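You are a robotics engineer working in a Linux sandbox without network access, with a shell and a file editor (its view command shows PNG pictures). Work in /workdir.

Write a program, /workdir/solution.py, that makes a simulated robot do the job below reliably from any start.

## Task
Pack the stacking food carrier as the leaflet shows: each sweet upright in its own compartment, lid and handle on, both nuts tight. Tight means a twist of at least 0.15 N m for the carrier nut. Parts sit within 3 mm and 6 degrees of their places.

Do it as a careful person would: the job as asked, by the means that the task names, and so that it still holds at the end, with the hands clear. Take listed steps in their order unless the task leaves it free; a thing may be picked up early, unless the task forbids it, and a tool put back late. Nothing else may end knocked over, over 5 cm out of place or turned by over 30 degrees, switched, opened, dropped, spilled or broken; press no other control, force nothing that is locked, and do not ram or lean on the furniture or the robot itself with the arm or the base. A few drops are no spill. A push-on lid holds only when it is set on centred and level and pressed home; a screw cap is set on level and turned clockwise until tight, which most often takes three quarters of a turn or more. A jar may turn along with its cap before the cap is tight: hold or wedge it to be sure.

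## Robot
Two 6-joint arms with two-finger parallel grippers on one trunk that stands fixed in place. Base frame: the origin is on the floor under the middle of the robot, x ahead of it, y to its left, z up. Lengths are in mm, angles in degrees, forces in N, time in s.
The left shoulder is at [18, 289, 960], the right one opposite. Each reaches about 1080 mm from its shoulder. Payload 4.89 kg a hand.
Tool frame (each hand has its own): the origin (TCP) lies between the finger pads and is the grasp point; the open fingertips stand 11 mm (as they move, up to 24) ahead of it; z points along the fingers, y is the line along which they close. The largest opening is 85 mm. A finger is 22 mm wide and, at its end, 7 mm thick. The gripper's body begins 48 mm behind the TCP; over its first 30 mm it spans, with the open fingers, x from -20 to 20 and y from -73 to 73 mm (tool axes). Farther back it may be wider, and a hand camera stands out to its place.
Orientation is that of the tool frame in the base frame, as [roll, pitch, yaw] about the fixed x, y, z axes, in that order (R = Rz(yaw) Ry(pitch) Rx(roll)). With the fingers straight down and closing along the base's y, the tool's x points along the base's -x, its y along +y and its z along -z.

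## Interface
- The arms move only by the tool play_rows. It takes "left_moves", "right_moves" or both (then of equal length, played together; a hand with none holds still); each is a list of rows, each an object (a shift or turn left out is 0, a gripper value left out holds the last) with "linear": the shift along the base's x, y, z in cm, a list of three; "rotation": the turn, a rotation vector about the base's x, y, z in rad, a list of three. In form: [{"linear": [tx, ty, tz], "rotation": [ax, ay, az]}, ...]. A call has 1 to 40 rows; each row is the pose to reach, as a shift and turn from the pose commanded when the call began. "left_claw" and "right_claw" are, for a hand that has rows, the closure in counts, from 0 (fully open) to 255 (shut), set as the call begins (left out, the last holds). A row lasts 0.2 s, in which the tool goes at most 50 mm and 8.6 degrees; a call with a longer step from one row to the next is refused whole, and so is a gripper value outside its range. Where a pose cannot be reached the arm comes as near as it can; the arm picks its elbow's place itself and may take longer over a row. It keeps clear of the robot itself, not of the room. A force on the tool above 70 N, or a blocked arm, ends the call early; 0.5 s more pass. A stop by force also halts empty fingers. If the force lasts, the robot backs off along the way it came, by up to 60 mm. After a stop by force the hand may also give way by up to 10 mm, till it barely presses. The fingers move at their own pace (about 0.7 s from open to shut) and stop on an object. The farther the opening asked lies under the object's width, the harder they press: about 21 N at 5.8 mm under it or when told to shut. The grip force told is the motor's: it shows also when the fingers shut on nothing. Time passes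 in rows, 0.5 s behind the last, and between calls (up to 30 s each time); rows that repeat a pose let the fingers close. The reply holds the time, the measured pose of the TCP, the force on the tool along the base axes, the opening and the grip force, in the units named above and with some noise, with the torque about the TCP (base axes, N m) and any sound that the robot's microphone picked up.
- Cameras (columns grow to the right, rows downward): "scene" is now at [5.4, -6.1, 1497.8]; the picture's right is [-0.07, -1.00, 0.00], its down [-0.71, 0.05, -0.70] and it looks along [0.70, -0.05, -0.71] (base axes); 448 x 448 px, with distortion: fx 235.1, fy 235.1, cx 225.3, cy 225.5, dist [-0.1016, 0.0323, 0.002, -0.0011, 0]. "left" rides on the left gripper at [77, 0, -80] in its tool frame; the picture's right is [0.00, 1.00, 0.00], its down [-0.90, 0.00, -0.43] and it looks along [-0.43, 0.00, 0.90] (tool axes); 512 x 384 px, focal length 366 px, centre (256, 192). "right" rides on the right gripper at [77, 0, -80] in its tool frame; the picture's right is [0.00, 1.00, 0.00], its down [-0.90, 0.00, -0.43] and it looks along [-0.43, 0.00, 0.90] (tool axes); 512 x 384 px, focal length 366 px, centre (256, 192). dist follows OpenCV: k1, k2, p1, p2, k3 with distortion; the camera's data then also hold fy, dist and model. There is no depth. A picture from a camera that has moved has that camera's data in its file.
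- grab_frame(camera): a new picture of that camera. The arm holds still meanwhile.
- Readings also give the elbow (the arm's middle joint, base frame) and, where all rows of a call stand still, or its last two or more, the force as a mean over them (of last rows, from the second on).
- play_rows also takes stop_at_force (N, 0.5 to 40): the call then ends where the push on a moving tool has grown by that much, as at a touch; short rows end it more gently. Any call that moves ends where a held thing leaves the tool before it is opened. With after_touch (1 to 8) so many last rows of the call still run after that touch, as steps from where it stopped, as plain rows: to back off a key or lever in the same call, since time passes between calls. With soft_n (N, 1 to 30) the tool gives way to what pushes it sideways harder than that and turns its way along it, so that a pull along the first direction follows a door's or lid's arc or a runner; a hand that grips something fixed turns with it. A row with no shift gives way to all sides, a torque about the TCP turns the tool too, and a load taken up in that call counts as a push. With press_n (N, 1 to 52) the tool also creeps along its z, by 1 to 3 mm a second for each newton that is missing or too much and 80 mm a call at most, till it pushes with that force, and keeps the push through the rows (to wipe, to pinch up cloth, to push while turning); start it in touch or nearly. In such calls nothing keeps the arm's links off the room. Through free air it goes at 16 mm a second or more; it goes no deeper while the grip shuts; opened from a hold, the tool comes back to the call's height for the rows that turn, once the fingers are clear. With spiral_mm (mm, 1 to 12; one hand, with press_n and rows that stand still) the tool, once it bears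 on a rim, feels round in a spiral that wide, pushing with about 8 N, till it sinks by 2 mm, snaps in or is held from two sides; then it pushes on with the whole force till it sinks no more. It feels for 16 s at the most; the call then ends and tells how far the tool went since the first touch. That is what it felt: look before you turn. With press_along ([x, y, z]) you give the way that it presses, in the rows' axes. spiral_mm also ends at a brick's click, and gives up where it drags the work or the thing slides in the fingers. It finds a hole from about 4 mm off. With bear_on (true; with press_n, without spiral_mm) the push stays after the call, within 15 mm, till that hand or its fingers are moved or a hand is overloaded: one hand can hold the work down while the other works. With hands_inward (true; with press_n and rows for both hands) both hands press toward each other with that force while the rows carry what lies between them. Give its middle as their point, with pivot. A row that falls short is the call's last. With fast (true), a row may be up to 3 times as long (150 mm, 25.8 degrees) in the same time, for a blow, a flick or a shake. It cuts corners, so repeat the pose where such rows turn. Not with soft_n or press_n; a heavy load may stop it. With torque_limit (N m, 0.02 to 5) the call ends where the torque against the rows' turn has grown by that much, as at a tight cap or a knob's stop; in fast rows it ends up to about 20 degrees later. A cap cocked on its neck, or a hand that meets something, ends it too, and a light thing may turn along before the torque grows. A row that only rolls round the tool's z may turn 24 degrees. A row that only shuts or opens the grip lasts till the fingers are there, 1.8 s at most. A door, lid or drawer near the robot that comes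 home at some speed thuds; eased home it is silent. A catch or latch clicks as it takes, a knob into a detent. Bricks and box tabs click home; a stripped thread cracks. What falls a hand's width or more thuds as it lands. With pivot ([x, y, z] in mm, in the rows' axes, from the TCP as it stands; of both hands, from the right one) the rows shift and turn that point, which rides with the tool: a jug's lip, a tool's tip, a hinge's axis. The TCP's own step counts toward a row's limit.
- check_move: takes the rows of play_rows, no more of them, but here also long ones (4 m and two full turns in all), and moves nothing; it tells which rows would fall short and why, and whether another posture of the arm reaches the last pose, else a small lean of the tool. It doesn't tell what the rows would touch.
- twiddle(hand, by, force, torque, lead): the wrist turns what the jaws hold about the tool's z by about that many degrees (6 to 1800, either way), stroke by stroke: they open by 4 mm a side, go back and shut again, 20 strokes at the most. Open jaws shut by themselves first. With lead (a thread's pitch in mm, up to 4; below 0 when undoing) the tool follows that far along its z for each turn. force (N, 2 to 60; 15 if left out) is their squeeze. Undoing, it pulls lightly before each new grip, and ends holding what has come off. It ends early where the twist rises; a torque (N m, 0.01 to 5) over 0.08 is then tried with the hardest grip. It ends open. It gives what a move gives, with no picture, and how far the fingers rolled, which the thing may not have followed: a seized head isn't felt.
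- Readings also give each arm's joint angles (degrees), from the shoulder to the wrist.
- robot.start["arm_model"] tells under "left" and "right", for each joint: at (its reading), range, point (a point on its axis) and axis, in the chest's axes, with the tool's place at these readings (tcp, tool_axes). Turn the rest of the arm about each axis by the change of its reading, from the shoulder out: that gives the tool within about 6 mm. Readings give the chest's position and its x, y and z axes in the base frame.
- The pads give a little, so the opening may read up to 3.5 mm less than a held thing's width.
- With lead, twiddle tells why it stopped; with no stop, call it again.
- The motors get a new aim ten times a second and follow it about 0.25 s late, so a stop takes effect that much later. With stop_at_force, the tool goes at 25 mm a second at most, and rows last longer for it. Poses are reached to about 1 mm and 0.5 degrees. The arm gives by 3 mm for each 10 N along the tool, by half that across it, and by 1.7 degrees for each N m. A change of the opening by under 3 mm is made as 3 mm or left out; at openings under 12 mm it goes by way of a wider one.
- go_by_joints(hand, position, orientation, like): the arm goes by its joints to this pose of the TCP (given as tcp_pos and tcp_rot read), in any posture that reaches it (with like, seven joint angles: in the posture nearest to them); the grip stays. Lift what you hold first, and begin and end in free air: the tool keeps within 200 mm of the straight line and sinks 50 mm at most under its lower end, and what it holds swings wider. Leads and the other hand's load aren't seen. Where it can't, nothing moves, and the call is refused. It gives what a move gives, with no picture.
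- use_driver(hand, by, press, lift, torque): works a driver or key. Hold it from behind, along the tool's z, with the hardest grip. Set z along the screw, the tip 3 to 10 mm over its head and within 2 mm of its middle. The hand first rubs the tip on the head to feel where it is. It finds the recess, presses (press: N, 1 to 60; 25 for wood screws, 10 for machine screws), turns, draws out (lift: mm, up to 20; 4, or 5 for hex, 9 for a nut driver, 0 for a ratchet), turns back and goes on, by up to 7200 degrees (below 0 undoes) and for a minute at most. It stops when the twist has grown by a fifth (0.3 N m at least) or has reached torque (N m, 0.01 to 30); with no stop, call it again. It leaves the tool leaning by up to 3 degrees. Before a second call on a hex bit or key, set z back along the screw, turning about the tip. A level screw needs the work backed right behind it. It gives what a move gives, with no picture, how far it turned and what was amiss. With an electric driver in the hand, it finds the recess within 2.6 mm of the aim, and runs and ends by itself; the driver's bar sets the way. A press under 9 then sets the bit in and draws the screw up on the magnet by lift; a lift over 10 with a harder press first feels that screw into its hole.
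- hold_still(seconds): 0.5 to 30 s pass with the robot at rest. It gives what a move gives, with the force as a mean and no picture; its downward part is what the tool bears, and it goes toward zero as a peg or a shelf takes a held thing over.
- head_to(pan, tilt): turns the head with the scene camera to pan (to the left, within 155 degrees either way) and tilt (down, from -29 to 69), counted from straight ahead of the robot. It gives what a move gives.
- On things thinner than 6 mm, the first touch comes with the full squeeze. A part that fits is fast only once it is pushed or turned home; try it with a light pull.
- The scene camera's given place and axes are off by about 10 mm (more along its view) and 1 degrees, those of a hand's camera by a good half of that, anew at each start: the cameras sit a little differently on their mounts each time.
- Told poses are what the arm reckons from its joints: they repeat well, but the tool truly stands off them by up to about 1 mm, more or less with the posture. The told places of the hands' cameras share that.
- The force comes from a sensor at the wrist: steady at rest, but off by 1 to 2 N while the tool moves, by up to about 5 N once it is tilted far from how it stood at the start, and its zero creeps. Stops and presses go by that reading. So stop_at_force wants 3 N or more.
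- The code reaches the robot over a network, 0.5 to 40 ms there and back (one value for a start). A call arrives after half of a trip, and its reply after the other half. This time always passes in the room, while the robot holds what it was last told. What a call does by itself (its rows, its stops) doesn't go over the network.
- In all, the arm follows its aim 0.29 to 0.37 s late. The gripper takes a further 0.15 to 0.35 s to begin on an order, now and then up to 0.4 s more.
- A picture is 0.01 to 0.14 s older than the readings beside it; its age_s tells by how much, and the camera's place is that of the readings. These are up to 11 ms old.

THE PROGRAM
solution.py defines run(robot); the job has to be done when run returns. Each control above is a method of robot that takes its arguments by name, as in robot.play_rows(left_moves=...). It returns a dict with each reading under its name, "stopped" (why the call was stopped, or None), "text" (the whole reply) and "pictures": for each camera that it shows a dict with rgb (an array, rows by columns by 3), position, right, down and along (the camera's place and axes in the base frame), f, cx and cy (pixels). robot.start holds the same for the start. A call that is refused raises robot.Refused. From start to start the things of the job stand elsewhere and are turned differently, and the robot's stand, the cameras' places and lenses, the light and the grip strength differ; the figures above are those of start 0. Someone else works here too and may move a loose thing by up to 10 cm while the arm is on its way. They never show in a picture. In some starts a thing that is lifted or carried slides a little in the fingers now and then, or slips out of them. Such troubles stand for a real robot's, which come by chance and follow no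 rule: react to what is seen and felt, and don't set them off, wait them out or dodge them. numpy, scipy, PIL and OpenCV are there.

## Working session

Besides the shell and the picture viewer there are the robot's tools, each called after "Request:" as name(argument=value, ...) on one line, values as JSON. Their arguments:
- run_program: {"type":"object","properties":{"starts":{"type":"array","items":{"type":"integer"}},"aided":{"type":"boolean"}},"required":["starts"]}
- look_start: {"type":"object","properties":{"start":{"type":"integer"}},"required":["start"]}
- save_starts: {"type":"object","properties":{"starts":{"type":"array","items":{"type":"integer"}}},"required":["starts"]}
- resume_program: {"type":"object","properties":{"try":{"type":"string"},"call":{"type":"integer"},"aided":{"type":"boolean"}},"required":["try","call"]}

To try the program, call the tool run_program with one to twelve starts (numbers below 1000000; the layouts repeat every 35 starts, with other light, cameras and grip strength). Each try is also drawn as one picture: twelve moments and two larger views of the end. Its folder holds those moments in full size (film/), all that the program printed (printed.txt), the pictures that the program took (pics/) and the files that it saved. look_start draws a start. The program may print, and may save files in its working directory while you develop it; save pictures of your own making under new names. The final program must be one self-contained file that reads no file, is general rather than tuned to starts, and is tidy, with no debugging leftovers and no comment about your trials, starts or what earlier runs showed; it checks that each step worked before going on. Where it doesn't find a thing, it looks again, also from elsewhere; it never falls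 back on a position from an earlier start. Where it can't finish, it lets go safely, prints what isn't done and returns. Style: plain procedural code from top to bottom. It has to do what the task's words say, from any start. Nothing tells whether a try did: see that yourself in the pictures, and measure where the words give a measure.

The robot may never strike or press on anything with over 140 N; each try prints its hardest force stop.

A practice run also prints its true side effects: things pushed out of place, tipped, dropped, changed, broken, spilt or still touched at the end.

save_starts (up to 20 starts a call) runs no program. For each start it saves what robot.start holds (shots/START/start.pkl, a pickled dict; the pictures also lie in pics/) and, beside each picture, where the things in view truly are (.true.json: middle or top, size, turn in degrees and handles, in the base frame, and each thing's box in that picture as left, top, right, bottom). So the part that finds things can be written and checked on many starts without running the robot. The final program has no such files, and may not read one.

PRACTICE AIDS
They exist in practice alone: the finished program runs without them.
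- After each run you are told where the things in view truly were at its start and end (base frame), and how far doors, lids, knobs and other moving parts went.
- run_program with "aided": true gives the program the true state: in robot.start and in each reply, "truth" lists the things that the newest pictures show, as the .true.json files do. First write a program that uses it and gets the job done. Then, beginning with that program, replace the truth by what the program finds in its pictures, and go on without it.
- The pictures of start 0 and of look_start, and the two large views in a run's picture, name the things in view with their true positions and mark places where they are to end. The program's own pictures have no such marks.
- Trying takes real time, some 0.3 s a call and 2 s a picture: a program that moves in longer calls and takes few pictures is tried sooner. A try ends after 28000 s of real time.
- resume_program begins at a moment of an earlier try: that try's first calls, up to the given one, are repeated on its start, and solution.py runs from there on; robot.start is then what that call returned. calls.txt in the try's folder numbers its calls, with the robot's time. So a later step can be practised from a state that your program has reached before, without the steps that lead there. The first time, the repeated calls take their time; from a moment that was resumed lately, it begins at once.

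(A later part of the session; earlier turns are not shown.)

```bash
cd /workdir && sed -n 420,840p solution.py
```

```text
def upright_fit(views, name, guess, height_slack, tries=0):
    spin = 0 if kind_of(name) in ROUND else 1
    slack, scatter = [9, 9, height_slack, 0, 0, 9 * spin], [1.5, 1.5, 0, 0, 0, spin]
    return best_fit(views, OUTLINES[kind_of(name)], guess, slack, scatter, tries)


def candidates(views, name, centre, span, count, yaws=range(0, 180, 4), height_slack=0.3):
    """The places round centre where the part may stand, each with its support, best first."""
    kind = kind_of(name)
    poses = search(views, name, centre, span, [np.median(yaws)] if kind in ROUND else yaws, count) if views else []
    poses = [upright_fit(views, name, pose, height_slack, 12 * (kind in ("cake", "handle"))) for pose in poses]
    return sorted(((support(views, OUTLINES[kind], pose), pose) for pose in poses), key=lambda found: -found[0])


def find_near(views, name, guess, span, least=0.4, height_slack=0.3):
    """The part's pose if it still stands about where it was, else None."""
    found = candidates(views, name, guess[:3, 3], span, 2, yaw_of(guess) + np.arange(-6, 7, 2), height_slack)
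    return found[0][1] if found and found[0][0] > least else None


def gap_to(thing, pose):
    """How far the middle of a pose lies outside a thing, as seen from above."""
    footprint = cv2.convexHull(apply(thing["pose"], SOLIDS[kind_of(thing["name"])])[:, :2].astype(np.float32))
    return -cv2.pointPolygonTest(footprint, pose[:2, 3].tolist(), True)


def doubt(name, pose):
    """How often a try to take this part from about this place has failed."""
    return sum(thing["name"] == name and apart(thing["pose"], pose) < 10 for thing, _ in state["misses"])


def views_of(stations):
    return [view for views, _ in stations for view in views]


def find_all(stations, wanted, taken):
    """Up to the wanted number of each part, none in the place of another or of one that is taken."""
    things = []
    for name, count in wanted.items():
        found = [one for views, centre in stations if count for one in candidates(views, name, centre, 260, count + 5)]
        if name == "tray":
            # One corner of a tray doesn't tell its long side from its short one.
            found = [(support(views_of(stations), OUTLINES[name], pose), pose) for _, pose in found]
        for score, pose in sorted(found, key=lambda one: 0.15 * doubt(name, one[1]) - one[0]):
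            gaps = [gap_to(rival, pose) for rival in things + taken if (rival["name"] == "tray") == (name == "tray")]
            if count and score > 0.45 and min(gaps, default=999) > RADIUS[kind_of(name)] / 2:
                things.append({"name": name, "pose": pose, "score": score})
                count -= 1
    return things


def edge_sightings(view, things, span):
    """For each thing that the view shows well: its number, and its edge points on the thing and in the picture."""
    sightings = []
    for number, thing in enumerate(things):
        pose, outline = find_near([view], thing["name"], thing["pose"], span, 0.55, 5), OUTLINES[kind_of(thing["name"])]
        if pose is not None:
            points, pixels, across = trace(view, outline, pose)
            _, miss, _, weight = edge_misses(view, outline, pose, 3)
            edges = pixels + across * miss[:, None]
            sightings.append((number, apply(np.linalg.inv(pose), points), edges, across * weight[:, None]))
    return sightings


def solve_mount(views, things, mount):
    """The camera's true seat, at which the views agree on the things, or None. The things get their better poses."""
    for span, margin in ((24, 28), (5, 4)):
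        views = [mounted(view, mount, margin) for view in views]
        seen = [(view, edge_sightings(view, things, span)) for view in views]
        if sum(len(sightings) >= len(things) / 3 for _, sightings in seen) < 3:
            return None

        def placed(values):
            changes = np.insert(values[6:].reshape(-1, 4), [3, 3], 0, axis=1)
            return [nudged(thing["pose"], change) for thing, change in zip(things, changes)]

        def misses(values):
            poses, rows = placed(values), [values / 30]
            for view, sightings in seen:
                view = {**view, "camera": view["camera"] @ nudged(np.eye(4), values[:6])}
                rows += [((project(view, apply(poses[number], points)) - pixels) * across).sum(1)
                         for number, points, pixels, across in sightings]
            return np.concatenate(rows)

        rough = least_squares(misses, np.zeros(6 + 4 * len(things)), method="lm", max_nfev=200).x
        best = least_squares(misses, rough, loss="soft_l1", f_scale=0.3, max_nfev=12)
        for thing, pose in zip(things, placed(best.x)):
            thing["pose"] = pose
        mount = mount @ nudged(np.eye(4), best.x[:6])
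    return mount if np.median(np.abs(best.fun)) < 0.3 else None


# ---------------------------------------------------------------- moving

def call(control, **arguments):
    state["reply"] = getattr(state["robot"], control)(**arguments)
    return state["reply"]["stopped"]


def reading(hand, name):
    return np.array(state["reply"][f"{hand}_{name}"], float)


def tool(hand):
    pose = make_pose(reading(hand, "tcp_pos") + state["offset"][hand])
    pose[:3, :3] = Rotation.from_euler("xyz", reading(hand, "tcp_rot"), degrees=True).as_matrix()
    return pose


def posture(hand, pose):
    """At this tool pose: the arm's spare length, the bearing of the arm and the angle of its last joint."""
    wrist = pose[:3, 3] - WRIST_BACK * pose[:3, 2] - state["offset"][hand] - state["shoulder"][hand]
    distance = max(np.hypot(*wrist[:2]), WRIST_SIDE + 1)
    swing = np.degrees(np.arcsin(WRIST_SIDE / distance))
    arm = bearing(wrist) + (swing if hand == "left" else -swing)
    link = np.cross(pose[:3, 2], heading(arm + 90))
    link /= np.linalg.norm(link)
    end = heading(arm) * np.sqrt(distance ** 2 - WRIST_SIDE ** 2) + UP * wrist[2] - WRIST_LINK * link
    return ARM_LENGTH - np.linalg.norm(end), arm, bearing([-link @ pose[:3, 0], -link @ pose[:3, 1]])


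def reachable(hand, pose, spare=3.0):
    length, _, twist = posture(hand, pose)
    return length >= spare and abs(twist) <= 168


def drawn_in(hand, pose):
    """The pose, moved toward the shoulder if the arm is too short for it."""
    inward = heading(bearing(state["shoulder"][hand] - pose[:3, 3]))
    for _ in range(20):
        spare = posture(hand, pose)[0]
        if spare >= 0.5:
            break
        pose = shifted(pose, (2 - spare) * inward)
    return pose


def claw(opening):
    return int(np.clip(round((85.7 - opening) / 0.337), 0, 255))


def leg(hand, start, end, step):
    """Poses from start to end, easing out, and turning the way round that the last joint allows."""
    swing = sum(posture(hand, end)[1:]) - sum(posture(hand, start)[1:])
    swing += wrap(yaw_of(end) - yaw_of(start) - swing)
    rest = turn_between(start, make_pose([0, 0, 0], -swing) @ end)
    shift = end[:3, 3] - start[:3, 3]
    angle = np.hypot(swing, np.linalg.norm(rest))
    count = int(np.ceil(max(np.linalg.norm(shift) / step, angle / min(step / 3, 7.5), 1)))
    shares = list(np.arange(1, count + 1) / count)
    if np.linalg.norm(shift) / count > 15:
        shares.insert(-1, 1 - 0.25 / count)
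    poses = []
    for share in shares:
        pose = shifted(start, shift * share)
        pose[:3, :3] = turn(UP * swing * share) @ turn(rest * share) @ start[:3, :3]
        poses.append(drawn_in(hand, pose))
    return poses


def move(hand, *goals, step=45.0, rest=0, opening=None, **options):
    """Goes through the goals in straight lines, step mm a row. Gives the reason if it was stopped."""
    path = [tool(hand)]
    for goal in goals:
        path += leg(hand, path[-1], goal, step)
    path = path[1:] + path[-1:] * rest
    if opening is not None:
        options[f"{hand}_claw"] = claw(opening)
    start = tool(hand)
    while path:
        # The arm takes whole millimetres and half degrees.
        rows = [{"linear": (np.round(pose[:3, 3] - start[:3, 3]) / 10).tolist(),
                 "rotation": np.radians(np.round(2 * turn_between(start, pose)) / 2).tolist()} for pose in path[:40]]
        stopped = call("play_rows", **{f"{hand}_moves": rows}, **options)
        if stopped:
            return stopped
        start = nudged(start, np.r_[np.multiply(rows[-1]["linear"], 10), np.degrees(rows[-1]["rotation"])])
        path = path[40:]
        options.pop(f"{hand}_claw", None)
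    return None


def settle(hand, goal):
    """Takes out what is left of the error after a move."""
    for _ in range(2):
        now = tool(hand)
        if np.abs(goal[:3, 3] - now[:3, 3]).max() > 0.62 or np.abs(turn_between(now, goal)).max() > 0.35:
            move(hand, goal)


def slipped(stopped):
    """Whether a call ended because the grip was lost; with a soft thing that may be for a moment only."""
    return "left the tool" in (stopped or "")


def go_on(hand, goal, **options):
    """A move that goes on to its goal even where the grip is lost."""
    for _ in range(4):
        stopped = move(hand, goal, **options)
        if not slipped(stopped):
            break
    return stopped


def set_grip(hand, opening):
    go_on(hand, tool(hand), opening=opening)


def headroom():
    """The height that clears the carrier: its rods, or its handle once that may be on."""
    handled = "handle" in [name for name, _ in STEPS[:state["brought"] + (not state["load"])]]
    return TABLE + 10 + (HANDLE_SEAT + BAR_HEIGHT + 7 if handled else ROD_TOP)


def travel(hand, goal, hang=25.0, **options):
    """Goes up, across above all things and down; hang tells how far the fingers or their load reach under the TCP."""
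    level = headroom() + hang
    for _ in range(4):
        corners = [at_height(pose, level) for pose in (tool(hand), goal) if pose[2, 3] < level - 1]
        stopped = move(hand, *corners, goal, **options)
        if not slipped(stopped):
            break
    require(not stopped, "the hand met something on its way")


def park(hand):
    goal = tool_pose(state["shoulder"][hand] + [400, 0, 90], 0)
    if np.linalg.norm(tool(hand)[:3, 3] - goal[:3, 3]) > 20:
        travel(hand, goal)


def make_way(hand):
    park(HANDS[1 - HANDS.index(hand)])


def clearance(pose, opening, points):
    """How far the hand at this pose stays from the points; under zero where one lies in it."""
    local = apply(np.linalg.inv(pose), points[np.linalg.norm(points[:, :2] - pose[:2, 3], axis=1) < 170])
    gap = 99.0
    for body in finger_blocks(opening) + HAND_BLOCKS:
        beyond = np.maximum(body.min(0) - local, local - body.max(0))
        gap = (np.linalg.norm(np.maximum(beyond, 0), axis=1) + np.minimum(beyond.max(1), 0)).min(initial=gap)
    return gap


def obstacles(but=None):
    return np.vstack([np.zeros((0, 3))] + [apply(thing["pose"], SOLIDS[kind_of(thing["name"])])
                                           for thing in state["loose"] + state["packed"] if thing is not but])


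def require(condition, trouble):
    if not condition:
        raise RuntimeError(trouble)


# ---------------------------------------------------------------- looking round

def look(hand):
    picture = state["robot"].grab_frame(camera=hand)["pictures"][hand]
    view = make_view(hand, picture, shifted(tool(hand), -state["offset"][hand]), float(reading(hand, "gripper_width")))
    return mounted(view, state["mount"][hand], 4) if hand in state["mount"] else mounted(view, np.eye(4), 28)


def viewpoint(hand, target, distance, swing, lean, beyond=0):
    """A free and reachable tool pose with target in clear sight, nearest to this lean and swing off the arm."""
    arm, points = posture(hand, tool_pose(target, 0))[1], obstacles()
    options = sorted((abs(aside) / 2 + abs(more) + back / 3, aside, more, back)
                     for aside in range(-120, 121, 10) for more in range(-10, 45, 5) for back in (0, 30, 60, 120))
    for _, aside, more, back in options:
        pose = tool_pose(target + beyond * heading(arm), arm + swing + aside, lean + more)
        pose = shifted(pose, -pose[:3, :3] @ (CAMERA_AT + (distance + back) * CLEAR_SIGHT))
        if reachable(hand, pose, 8) and clearance(pose, 85, points) > 18:
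            return pose
    return None


def look_at(hand, target, shots):
    """Pictures of target, one for each distance, swing and lean that the hand can come near."""
    make_way(hand)
    views = []
    for shot in shots:
        pose = viewpoint(hand, target, *shot)
        if pose is not None:
            travel(hand, pose, rest=1, opening=85)
            views.append(look(hand))
    return views


def nearest_hand(point):
    return min(HANDS, key=lambda hand: np.linalg.norm(state["shoulder"][hand] - point))


def calibrate(hand, views, centre):
    """Finds how the hand's camera sits from the parts that stand round centre."""
    wanted = {name: count for name, (kind, count, _) in PARTS.items() if kind in ("tin", "jelly", "nut")}
    things = [thing for thing in find_all([(views[:1], centre)], wanted, []) if thing["score"] > 0.6]
    things = sorted(things, key=lambda thing: -thing["score"])[:6]
    if len(things) > 1:
        middle = np.mean([thing["pose"][:3, 3] for thing in things], 0) + UP * 35
        views = views + look_at(hand, middle, [(260, 100, -5, -50), (300, 0, 25), (260, -100, -5, -50)])
        mount = solve_mount(views, things, np.eye(4))
        if mount is not None:
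            floor = np.percentile([thing["pose"][2, 3] for thing in things], 65)
            state["offset"][hand] = UP * (TABLE + TRAY_FLOOR - floor)
            state["mount"][hand] = mount


def recalibrate(hand, tin):
    """Improves on how the hand's camera sits, from close views of the tin in the frame."""
    if hand in state["mount"] and reachable(hand, tool_pose(tin["pose"][:3, 3] + UP * 200, 0)):
        shots = [(190, 100, -5), (320, 80, -5, -110), (220, 0, 28), (320, -80, -5, -110), (190, -100, -5)]
        views = look_at(hand, tin["pose"][:3, 3] + UP * TIN_HEIGHT, shots)
        seen = dict(tin)
        mount = solve_mount(views, [seen], state["mount"][hand])
        if mount is not None:
            state["offset"][hand] = state["offset"][hand] + UP * (tin["pose"] - seen["pose"])[2, 3]
            state["mount"][hand] = mount


def trays():
    return [thing["pose"] for thing in state["loose"] if thing["name"] == "tray"]


def floor_under(pose):
    return TABLE + TRAY_FLOOR * any((np.abs(seen_from(tray, pose)[:2, 3]) < [137, 150]).all() for tray in trays())


def survey():
    """Finds the trays and all parts that aren't packed. While one is missing it looks on, from further places."""
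    pan = state["robot"].start["head pan, tilt"][0]
    strays = [thing for thing in state["loose"] if "stray" in thing]
    known = [thing["name"] for thing in state["packed"] + strays]
    wanted = {name: max(count - known.count(name), 0) for name, (_, count, _) in PARTS.items()}
    state["surveys"] += 1
    swing, stations = 25 * (state["surveys"] % 3 - 1), []
    rounds = ([(20, 830), (2, 800), (-22, 850)],
              [(-31, 930), (-20, 700), (-12, 930), (0, 680), (10, 930), (20, 700), (30, 900)])
    for places in rounds:
        for side, distance in places:
            centre = distance * heading(pan + side) + UP * (TABLE + TRAY_FLOOR)
            hand = nearest_hand(centre)
            views = look_at(hand, centre, [(450, swing - 20, 0, 30), (450, swing + 50, 0, -20)])
            if views and hand not in state["mount"]:
                calibrate(hand, views, centre)
            if hand in state["mount"]:
                stations.append(([mounted(view, state["mount"][hand], 4) for view in views], centre))
        state["loose"] = find_all(stations, wanted, state["packed"])
        if len(state["loose"]) == sum(wanted.values()):
            break
    for thing in state["loose"]:
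        height = TABLE if thing["name"] == "tray" else floor_under(thing["pose"])
        thing["pose"] = upright_fit(views_of(stations), thing["name"], at_height(thing["pose"], height), 0)
    state["loose"] += strays


# ---------------------------------------------------------------- the carrier

def frame():
    return state["packed"][0]


def last_packed(*kinds):
    return [thing for thing in state["packed"] if kind_of(thing["name"]) in kinds][-1]


def next_step():
    return min(set(range(len(STEPS) + 1)) - {thing["step"] for thing in state["packed"]})


def seat_of(step):
    name, place = STEPS[step]
    base = frame() if kind_of(name) in THREADED else last_packed("tin")
    return base["pose"] @ make_pose(place - UP * state["sunk"].get(step, 0))


def forget(thing):
    state["loose"] = [other for other in state["loose"] if other is not thing]


def seated(views, step):
    """A list with this step's part if the views show it in its place, else an empty one."""
    name, seat = STEPS[step][0], seat_of(step)
    # A tin at the right height is on the rods, though it may have drawn the frame aside.
    aside, above = (8, 2.5) if kind_of(name) == "tin" else (2.5, 4.5) if kind_of(name) in SMALL else (2.5, 2.5)
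    pose = find_near(views, name, seat, aside + 4, 0.42, 2)
    if pose is None or abs(yaw_of(seen_from(seat, pose))) > 5:
        return []
    if apart(pose, seat) > aside or abs((pose - seat)[2, 3]) > above:
        return []
    return [{"name": name, "pose": at_height(pose, seat[2, 3]), "step": step}]


def carrier_views(hand, height=290):
    """Pictures of the carrier's top from both sides."""
    top = last_packed(*TIERS)
    target = apply(top["pose"], UP * TIERS[kind_of(top["name"])])
    across = wrap(yaw_of(frame()["pose"]) + 90 - posture(hand, tool_pose(target, 0))[1], 180)
    swings = [across, across - np.copysign(min(180, 150 + abs(across)), across)]
    swings.sort(key=lambda swing: abs(swing - posture(hand, tool(hand))[2]))
    return look_at(hand, target, [(max(TABLE + height - target[2], 180), swing, -5) for swing in swings])


def lid_turn(views, lid, pose):
    """The round lid's pose, turned as the parts on it show, or else the lugs under it."""
    parts = [moved(OUTLINES[thing["name"]], thing["pose"]) for thing in state["packed"] if thing["step"] > lid["step"]]
    marks = [moved(LUGS, last_packed("tin")["pose"]), moved(OUTLINES["handle"], seat_of(lid["step"] + 1))]
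    marks = [moved(mark, np.linalg.inv(lid["pose"])) for mark in ([np.vstack(parts)] if parts else marks)]
    turned = [pose @ make_pose([0, 0, 0], spin) for spin in np.arange(-90, 90, 0.5)]
    mark, pose = max(((mark, one) for mark in marks for one in turned), key=lambda option: support(views, *option))
    return fit(views, np.vstack([OUTLINES["lid"], mark]), pose, [2, 2, 1, 0, 0, 2], (2, 2, 1.5, 1.5))


def follow_carrier(views, span):
    """Moves all packed parts along with the top tier, if that is found within span of where it was."""
    top = last_packed(*TIERS)
    found = candidates(views, top["name"], top["pose"][:3, 3], span, 2, yaw_of(top["pose"]) + np.arange(-88, 89, 4), 3)
    if not found or found[0][0] < 0.5:
        return False
    pose = lid_turn(views, top, found[0][1]) if top["name"] == "lid" else found[0][1]
    carry = at_height(pose, top["pose"][2, 3]) @ np.linalg.inv(top["pose"])
    for thing in state["packed"]:
```

```bash
cd /workdir && sed -n 840,1250p solution.py
```

```text
    for thing in state["packed"]:
        thing["pose"] = carry @ thing["pose"]
    return True


def fit_rods(views):
    """Finds the rods exactly, as the tins have some play on them."""
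    top = last_packed(*TIERS)
    if kind_of(top["name"]) == "tin":
        top["pose"] = fit(views, LUGS, top["pose"], [2, 2, 0, 0, 0, 2])
        frame()["pose"] = at_height(top["pose"], TABLE)
    bare = rods(top["pose"][2, 3] - TABLE + TIERS[kind_of(top["name"])] + 3)
    frame()["pose"] = fit(views, bare, frame()["pose"], [1, 1, 0, 0, 0, 1], (2.5, 2, 2, 1.5, 1.5))


def find_strays(views, name):
    """Adds to the loose things the sweets that stand in the top tin, but not in their places."""
    tin = last_packed("tin")
    for score, pose in candidates(views, name, apply(tin["pose"], UP * (TIN_FLOOR + 2)), 40, 6, height_slack=6):
        others = [thing for thing in state["packed"] + state["loose"] if thing["name"] == name]
        if score > 0.6 and apart(pose, tin["pose"]) < 45 and all(gap_to(other, pose) > 8 for other in others):
            state["loose"].append({"name": name, "pose": pose, "stray": True})


def note_large_part(views):
    """Counts the tin, lid or handle that was brought last as packed, if it sits in its place."""
    step = next_step()
    if step <= state["brought"] and kind_of(STEPS[step][0]) not in SMALL:
        state["packed"] += seated(views, step)


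def sight_carrier(hand):
    """Finds the carrier anew, and which of the parts brought so far sit in their places."""
    views = carrier_views(hand)
    note_large_part(views)
    if not follow_carrier(views, 12):
        require(follow_carrier(carrier_views(hand, 450), 150), "the carrier isn't to be seen")
        views = carrier_views(hand)
        require(follow_carrier(views, 12), "the carrier isn't to be seen")
    note_large_part(views)
    if last_packed("handle", *TIERS)["name"] != "handle":
        fit_rods(views)
    top = last_packed("handle", *TIERS)["step"]
    state["packed"] = [thing for thing in state["packed"] if thing["step"] <= top]
    state["loose"] = [thing for thing in state["loose"] if "stray" not in thing]
    for step in range(top + 1, state["brought"] + 1):
        if kind_of(STEPS[step][0]) in SMALL:
            state["packed"] += seated(views, step)
    if next_step() <= state["brought"] and kind_of(STEPS[next_step()][0]) in SWEETS:
        find_strays(views, STEPS[next_step()][0])
    state["sighted"] = hand


# ---------------------------------------------------------------- taking and putting

def strain(hand, pose, rise, openings, points):
    """How awkward it is to come down by rise to this tool pose: 0 at best, over 10 for too much."""
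    if not (reachable(hand, pose) and reachable(hand, shifted(pose, UP * rise))):
        return 999.0
    gap, twist = min(clearance(pose, opening, points) for opening in openings), abs(posture(hand, pose)[2])
    misses = sum(apart(pose, tried) < 15 and abs(wrap(yaw_of(pose) - yaw_of(tried), 180)) < 25
                 for _, tried in state["misses"])
    return 10 * np.exp(-gap / 3) + twist / 400 + max(twist - 100, 0) / 40 + 3 * misses


def plan(hand, thing, seat):
    """The easiest way to bring a thing to a seat: its strain, the pose to grip it and its turn on the seat."""
    kind, points, plans = kind_of(thing["name"]), obstacles(thing), []
    spins = np.array([make_pose([0, 0, 0], spin) for spin in range(0, 360, 15 if kind in ROUND else 180)])
    wide, _, narrow, width = OPENINGS[kind]
    rise = 50 if kind == "frame" else TABLE + ROD_TOP + 10 - seat[2, 3]
    for cost, grip in GRIPS[kind]:
        picks = [strain(hand, pose, 30, (wide, width), points) for pose in thing["pose"] @ spins @ grip]
        puts = [strain(hand, pose, rise, [narrow], points) for pose in seat @ spins @ grip]
        pick, put = np.argmin(picks), np.argmin(puts)
        plans.append((cost + picks[pick] + puts[put], thing["pose"] @ spins[pick] @ grip, spins[put - pick]))
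    return min(plans, key=lambda one: one[0])


def empty(hand):
    return reading(hand, "gripper_force") < 0.5 or reading(hand, "gripper_width") < 1.2


def holds(hand, kind):
    return not empty(hand) and abs(reading(hand, "gripper_width") - OPENINGS[kind][3] + 1) < 3


def take(hand, thing, pose):
    """Grips a thing at this tool pose, after a last look at it. A try that fails stays among the misses."""
    name, kind = thing["name"], kind_of(thing["name"])
    grip, wide = seen_from(thing["pose"], pose), OPENINGS[kind][0]
    state["misses"].append((thing, pose))
    make_way(hand)
    above = shifted(pose, UP * (50 if pose[2, 3] > TABLE + 120 else 75))
    outlook = shifted(above, -30 * heading(yaw_of(pose)))
    if kind not in SMALL or clearance(outlook, wide, obstacles()) < 8:
        outlook = above
    travel(hand, drawn_in(hand, outlook), rest=1, opening=wide)
    view = look(hand)
    found = find_near([view], name, thing["pose"], 10)
    require(found is not None, f"the {name} isn't where it was")
    thing["pose"] = at_height(found, thing["pose"][2, 3])
    pose = thing["pose"] @ grip
    near = shifted(pose, UP * (45 if kind == "frame" else 25))
    move(hand, at_height(pose, above[2, 3]), near, rest=1)
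    settle(hand, near)
    require(not move(hand, pose, step=4, stop_at_force=5), f"the fingers met something at the {name}")
    set_grip(hand, OPENINGS[kind][1])
    if not holds(hand, kind):
        call("hold_still", seconds=1.5)
    require(holds(hand, kind), f"the fingers missed the {name}")
    state["misses"].pop()
    thing["held"] = thing["gripped"] = seen_from(tool(hand), thing["pose"])
    thing["held"][1, 3] = np.linalg.inv(grip)[1, 3]


def let_go(hand, thing):
    """Opens the fingers a little and draws them straight up, till they are above the rods."""
    set_grip(hand, OPENINGS[kind_of(thing["name"])][2])
    move(hand, at_height(tool(hand), max(headroom() + 25, tool(hand)[2, 3] + 30)))


def frame_place(thing):
    """The place between the trays where the hands best reach the carrier's top, with room round it."""
    places, points = [thing["pose"]], obstacles(thing)
    if len(trays()) == 2:
        one, other = (tray[:3, 3] for tray in trays())
        middle = make_pose((one + other) / 2, bearing(one - other))
        spots = apply(middle, block(range(-60, 61, 10), range(-70, 71, 10), [0]))
        places += [make_pose(spot, yaw_of(thing["pose"])) for spot in spots]

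    def merit(place):
        ends = apply(place, block((-ROD_X, ROD_X), [0], [220]))
        reach = [min(posture(hand, tool_pose(end, 0))[0] for end in ends) for hand in HANDS]
        room = np.linalg.norm(points[:, None, :2] - apply(place, SOLIDS["frame"][::3])[:, :2], axis=2).min(initial=99)
        ease = np.clip(reach, -60, 10).sum() + 3 * min(max(reach), 10)
        return ease + min(room, 30) + 20 * min(room, 10) - apart(place, thing["pose"]) / 50

    return max(places, key=merit)


def bring_frame():
    thing = next((thing for thing in state["loose"] if thing["name"] == "frame"), None)
    require(thing, "the frame wasn't found")
    place = frame_place(thing)
    if apart(place, thing["pose"]) > 1:
        plans = [(*plan(hand, thing, thing["pose"]), hand) for hand in state["mount"]]
        cost, pose, _, hand = min(plans, key=lambda one: one[0])
        require(cost < 20, "no hand can take the frame")
        take(hand, thing, pose)
        goal = shifted(tool(hand), place[:3, 3] - thing["pose"][:3, 3])
        path = shifted(tool(hand), UP * 18), shifted(goal, UP * 18), shifted(goal, UP * 6)
        require(not move(hand, *path, step=14), "the frame slipped")
        move(hand, shifted(goal, -UP), step=2, stop_at_force=4)
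        let_go(hand, thing)
        thing["pose"] = place
    forget(thing)
    state["packed"] = [{**thing, "step": -1}]


def in_hand(hand, thing):
    """Whether the thing is seen in the fingers. Notes how it sits there: as it was gripped, or slid from there."""
    view, pads = look(hand), make_pose(UP * 14)
    views = [{**view, "camera": seen_from(view["tool"] @ pads, view["camera"])}]
    outline = moved(OUTLINES[kind_of(thing["name"])], seen_from(pads, thing["gripped"]))
    slide = fit(views, outline, np.eye(4), [0.6, 0.5, 0.3, 1, 1, 0.5])
    wider = best_fit(views, outline, np.eye(4), [0.6, 0.5, 4, 1.5, 2, 1], [1, 0.5, 5, 1.5, 3, 1], 150)
    if support(views, outline, wider, 0.3) > support(views, outline, slide, 0.3) + 0.06 or wider[2, 3] > 2:
        slide = wider
    thing["held"] = pads @ slide @ seen_from(pads, thing["gripped"])
    return support(views, outline, slide, 0.3) > 0.4


def nearest_step(hand, goal, held):
    """Of the poses round goal that the arm's steps allow, the one that brings both holes nearest to the rods."""
    now, holes = tool(hand), apply(held, block((-ROD_X, ROD_X), [0], [LUG_BOTTOM]))
    change = np.r_[np.round(goal[:3, 3] - now[:3, 3]), np.round(2 * turn_between(now, goal)) / 2]
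    poses = [nudged(now, change + [x, y, 0, 0, 0, yaw]) for x, y, yaw in block((-1, 0, 1), (-1, 0, 1), (-0.5, 0, 0.5))]
    return min(poses, key=lambda pose: np.linalg.norm((apply(pose, holes) - apply(goal, holes))[:, :2], axis=1).max())


def hover(hand, thing, seat):
    """Brings the held thing over its seat, and sees how it sits in the fingers. Gives the tool pose that seats it."""
    above = at_height(seat, headroom()) @ np.linalg.inv(thing["held"])
    aside = drawn_in(hand, shifted(above, 30 * heading(yaw_of(above))))
    travel(hand, aside, above[2, 3] - headroom(), rest=1)
    require(holds(hand, kind_of(thing["name"])) and in_hand(hand, thing), f"the {thing['name']} slipped")
    return seat @ np.linalg.inv(thing["held"])


def thread_on(hand, thing, seat):
    """Starts the held part on the rods. Where it meets their tips, it lifts off and tries a little to the side."""
    kind = kind_of(thing["name"])
    tips = TABLE + ROD_TOP - (LUG_BOTTOM if kind == "tin" else 0) - seat[2, 3]
    hops = sorted((hop for hop in block(range(-2, 3), range(-2, 3), [0]) if hop.sum() % 2 == 0), key=np.linalg.norm)
    for hop in hops[:1] + hops[:9]:
        goal = shifted(hover(hand, thing, seat), hop)
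        above = shifted(goal, UP * (tips + 4))
        move(hand, at_height(goal, tool(hand)[2, 3]), above, step=20, rest=1)
        settle(hand, above if kind == "nut" else nearest_step(hand, above, thing["held"]))
        stopped = move(hand, shifted(tool(hand), -UP * 11), step=2, stop_at_force=4)
        if not stopped:
            return at_height(tool(hand), goal[2, 3])
    raise RuntimeError(f"the {thing['name']} doesn't go on the rods")


def set_down(hand, thing, seat):
    """Carries the held thing to its seat, lowers it till it touches there, and lets it go."""
    name, kind = thing["name"], kind_of(thing["name"])
    threaded = kind in THREADED
    forget(thing)
    state["load"] = hand, thing
    if threaded:
        goal = thread_on(hand, thing, seat)
    else:
        goal = hover(hand, thing, seat)
        above = drawn_in(hand, at_height(goal, tool(hand)[2, 3]))
        move(hand, above, rest=1)
        settle(hand, above)
    near = at_height(goal, min(goal[2, 3] + 6, tool(hand)[2, 3]))
    if not move(hand, near, step=5, stop_at_force=8 if threaded else 5):
        move(hand, shifted(goal, -UP * (0.5 if kind == "cake" else 5)), step=1, stop_at_force=3)
    if threaded and (tool(hand) - goal)[2, 3] > 2:
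        # It may only have rubbed on the rods.
        move(hand, goal, step=2, stop_at_force=6)
    require(abs(tool(hand)[2, 3] - goal[2, 3]) < 3 or in_hand(hand, thing), f"the {name} slipped")
    short = (tool(hand) @ thing["held"] - seat)[2, 3]
    require(short < (7 if kind in SWEETS else 3.5), f"the {name} didn't come down on its place")
    state["load"] = None
    let_go(hand, thing)


def put_on_tray(hand, thing):
    """Lowers a part that is still held to its own pose, till it touches, and lets it go."""
    state["load"] = None
    if not empty(hand):
        goal = thing["pose"] @ np.linalg.inv(thing["gripped"])
        hang = (goal - thing["pose"])[2, 3] + 8
        clear = at_height(tool(hand), headroom() + hang)
        require(not go_on(hand, clear, step=5, stop_at_force=6), f"the {thing['name']} is caught")
        travel(hand, shifted(goal, UP * 60), hang)
        go_on(hand, goal, step=2, stop_at_force=3)
        let_go(hand, thing)


def free_hands():
    for hand in HANDS:
        set_grip(hand, min(reading(hand, "gripper_width") + 8, 85))
        move(hand, at_height(tool(hand), max(tool(hand)[2, 3], headroom() + 25)), step=20)


def roomy_place(hand, thing):
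    """The place on a tray, in easy reach, that has most room round it; failing that, where the thing stands."""
    points, size = obstacles(thing), np.linalg.norm(SOLIDS[kind_of(thing["name"])][:, :2], axis=1).max()
    grid = block(range(-100, 101, 10), range(-110, 111, 10), [TRAY_FLOOR])
    spots = [spot for tray in trays() for spot in apply(tray, grid)]
    rooms = [(np.linalg.norm((points - spot)[:, :2], axis=1).min(), spot) for spot in spots
             if posture(hand, tool_pose(spot + UP * 200, 0))[0] > 10]
    return make_pose(max(rooms + [(size + 5, thing["pose"][:3, 3])], key=lambda one: one[0])[1], yaw_of(thing["pose"]))


def carry_aside(thing, seat, direct):
    """Moves a part that is hemmed in or far off to a roomy place, if that strains less than the direct way."""
    hand = nearest_hand(thing["pose"][:3, 3])
    aside = {"name": thing["name"], "pose": roomy_place(hand, thing)}
    cost, pick, spin = plan(hand, thing, aside["pose"])
    if cost < 20 and cost + plan(hand, aside, seat)[0] + 3 < direct:
        take(hand, thing, pick)
        thing["pose"] = aside["pose"] @ spin
        put_on_tray(hand, thing)


def choose(name, seat):
    """The best part of this name to bring to the seat, the hand for it and its plan."""
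    options = []
    for thing in sorted(state["loose"], key=lambda thing: (doubt(name, thing["pose"]), apart(thing["pose"], seat))):
        if thing["name"] == name and not any(cost < 6 or "stray" in other for other, _, cost, *_ in options):
            for hand in state["mount"]:
                cost, pick, spin = plan(hand, thing, seat)
                options.append((thing, hand, cost + 2 * (hand != nearest_hand(thing["pose"][:3, 3])), pick, spin))
    require(options, f"no {name} was found")
    return min(options, key=lambda option: option[2])


def pack(step):
    """Brings one part to its place, and looks whether it is there."""
    name = STEPS[step][0]
    thing, hand, cost, pick, spin = choose(name, seat_of(step))
    if cost > 6:
        carry_aside(thing, seat_of(step), cost)
        thing, hand, cost, pick, spin = choose(name, seat_of(step))
    require(cost < 20, f"no hand can bring the {name}")
    if state["sighted"] != hand:
        sight_carrier(hand)
        require(next_step() == step, "a part has left its place")
    take(hand, thing, pick)
    state.update(sighted=None, brought=max(step, state["brought"]))
    set_down(hand, thing, seat_of(step) @ spin)
    sight_carrier(hand)
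    require(next_step() > step, f"the {name} or a part beside it isn't in its place")


# ---------------------------------------------------------------- tightening

def roll(hand, angle, pace, sink=0.0, **options):
    """Rolls the downward tool clockwise, pace degrees a row."""
    count = int(np.ceil(abs(angle) / pace))
    rows = [{"linear": [0, 0, -sink * share / 10], "rotation": [0, 0, -np.radians(angle * share)]}
            for share in np.arange(1, count + 1) / count]
    return call("play_rows", **{f"{hand}_moves": rows}, **options)


def stroke(hand, step, angle):
    """Turns a nut lightly by angle at most, from a new grip if the wrist needs one. Tells whether it came to bear."""
    twist = posture(hand, tool(hand))[2]
    if twist < -100:
        set_grip(hand, 33)
        roll(hand, twist - 155, 23)
        twist = posture(hand, tool(hand))[2]
    set_grip(hand, 22.5)
    require(holds(hand, "nut"), "the fingers lost the nut")
    angle = min(angle, twist + 155)
    sink = (tool(hand) - seat_of(step) @ TURNING_GRIP)[2, 3] + PITCH * angle / 360
    stopped = roll(hand, angle, 23, round(sink), torque_limit=0.1)
    state["sunk"][step] += PITCH * (twist - posture(hand, tool(hand))[2]) / 360
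    return bool(stopped)


def bears_twist(hand, torque):
    stopped = call("twiddle", hand=hand, by=20, lead=PITCH, force=60, torque=torque)
    return "torque asked" in (stopped or "")


def screw_down(step, depth, torque=None):
    """Runs a nut down to this depth or till it bears, then tries the torque on it. Tells whether it took that."""
    above = tool_pose(seat_of(step)[:3, 3] + UP * 80, 0)
    hand = max(state["mount"], key=lambda hand: min(posture(hand, above)[0], 20) + 10 * (hand == state["sighted"]))
    if state["sighted"] != hand:
        sight_carrier(hand)
    require(next_step() == len(STEPS), "a part has left its place")
    nut = next(thing for thing in state["packed"] if thing["step"] == step)
    poses = [nut["pose"] @ make_pose([0, 0, 0], spin) @ TURNING_GRIP for spin in range(0, 360, 15)]
    state["sighted"] = None
    take(hand, nut, min(poses, key=lambda pose: strain(hand, pose, 0, OPENINGS["nut"][:1], obstacles(nut))))
    while state["sunk"][step] < depth - 0.1 and not stroke(hand, step, 360 * (depth - state["sunk"][step]) / PITCH):
        pass
    tight = torque and any(bears_twist(hand, torque) for _ in range(3))
    let_go(hand, nut)
    sight_carrier(hand)
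    return tight and state["sunk"][step] > THREAD - 2 and next_step() == len(STEPS)


def tighten():
    """Runs both nuts down before either bears, as one alone would lever the handle up, and tightens them in turn."""
    first, second = state["sunk"]
    if state["sunk"][first] < THREAD - 1:
        screw_down(first, THREAD - 0.3)
    tight = []
    for visit, step in enumerate((second, first) * 5):
        # A nut that bears already gets no more quick strokes: they could swing the carrier round.
        depth = THREAD + 2 if state["sunk"][step] < THREAD - 0.2 else 0
        tight.append(screw_down(step, depth, 0.22 if visit < 6 else 0.17))
        if visit > 1 and all(tight[-2:]):
            return
    raise RuntimeError("the nuts didn't come tight")


def work():
    """Does what is left of the job, from a new look round."""
    if state["packed"]:
        sight_carrier(max(state["mount"], key=lambda hand: posture(hand, tool_pose(frame()["pose"][:3, 3], 0))[0]))
    survey()
    if not state["packed"]:
        bring_frame()
    while next_step() < len(STEPS):
        pack(next_step())
        if state["brought"] == 0:
            for hand in HANDS:
                recalibrate(hand, last_packed("tin"))
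            state["sighted"] = None
    tighten()


def attempt(action, *arguments):
    try:
        action(*arguments)
    except (RuntimeError, state["robot"].Refused) as trouble:
        print(f"Trouble: {trouble}.")
        return False
    return True


def run(robot):
    start = robot.start
    state.update(robot=robot, reply=start, mount={}, offset={hand: np.zeros(3) for hand in HANDS}, surveys=0,
                 loose=[], misses=[], packed=[], brought=-1, load=None, sighted=None,
                 sunk={step: 0.0 for step, (name, _) in enumerate(STEPS) if name == "nut"})
    state["shoulder"] = {hand: np.add(start["chest position"], start["arm_model"][hand]["point"][0]) for hand in HANDS}
    for _ in range(TRIES):
        if attempt(work):
            print("The carrier is packed and both nuts are tight.")
            break
        if state["load"]:
            attempt(put_on_tray, *state["load"])
        attempt(free_hands)
    else:
        print("Not done: " + ", ".join([name for name, _ in STEPS[next_step():]] + ["tightening the nuts."]))
    for hand in HANDS:
        attempt(park, hand)
```

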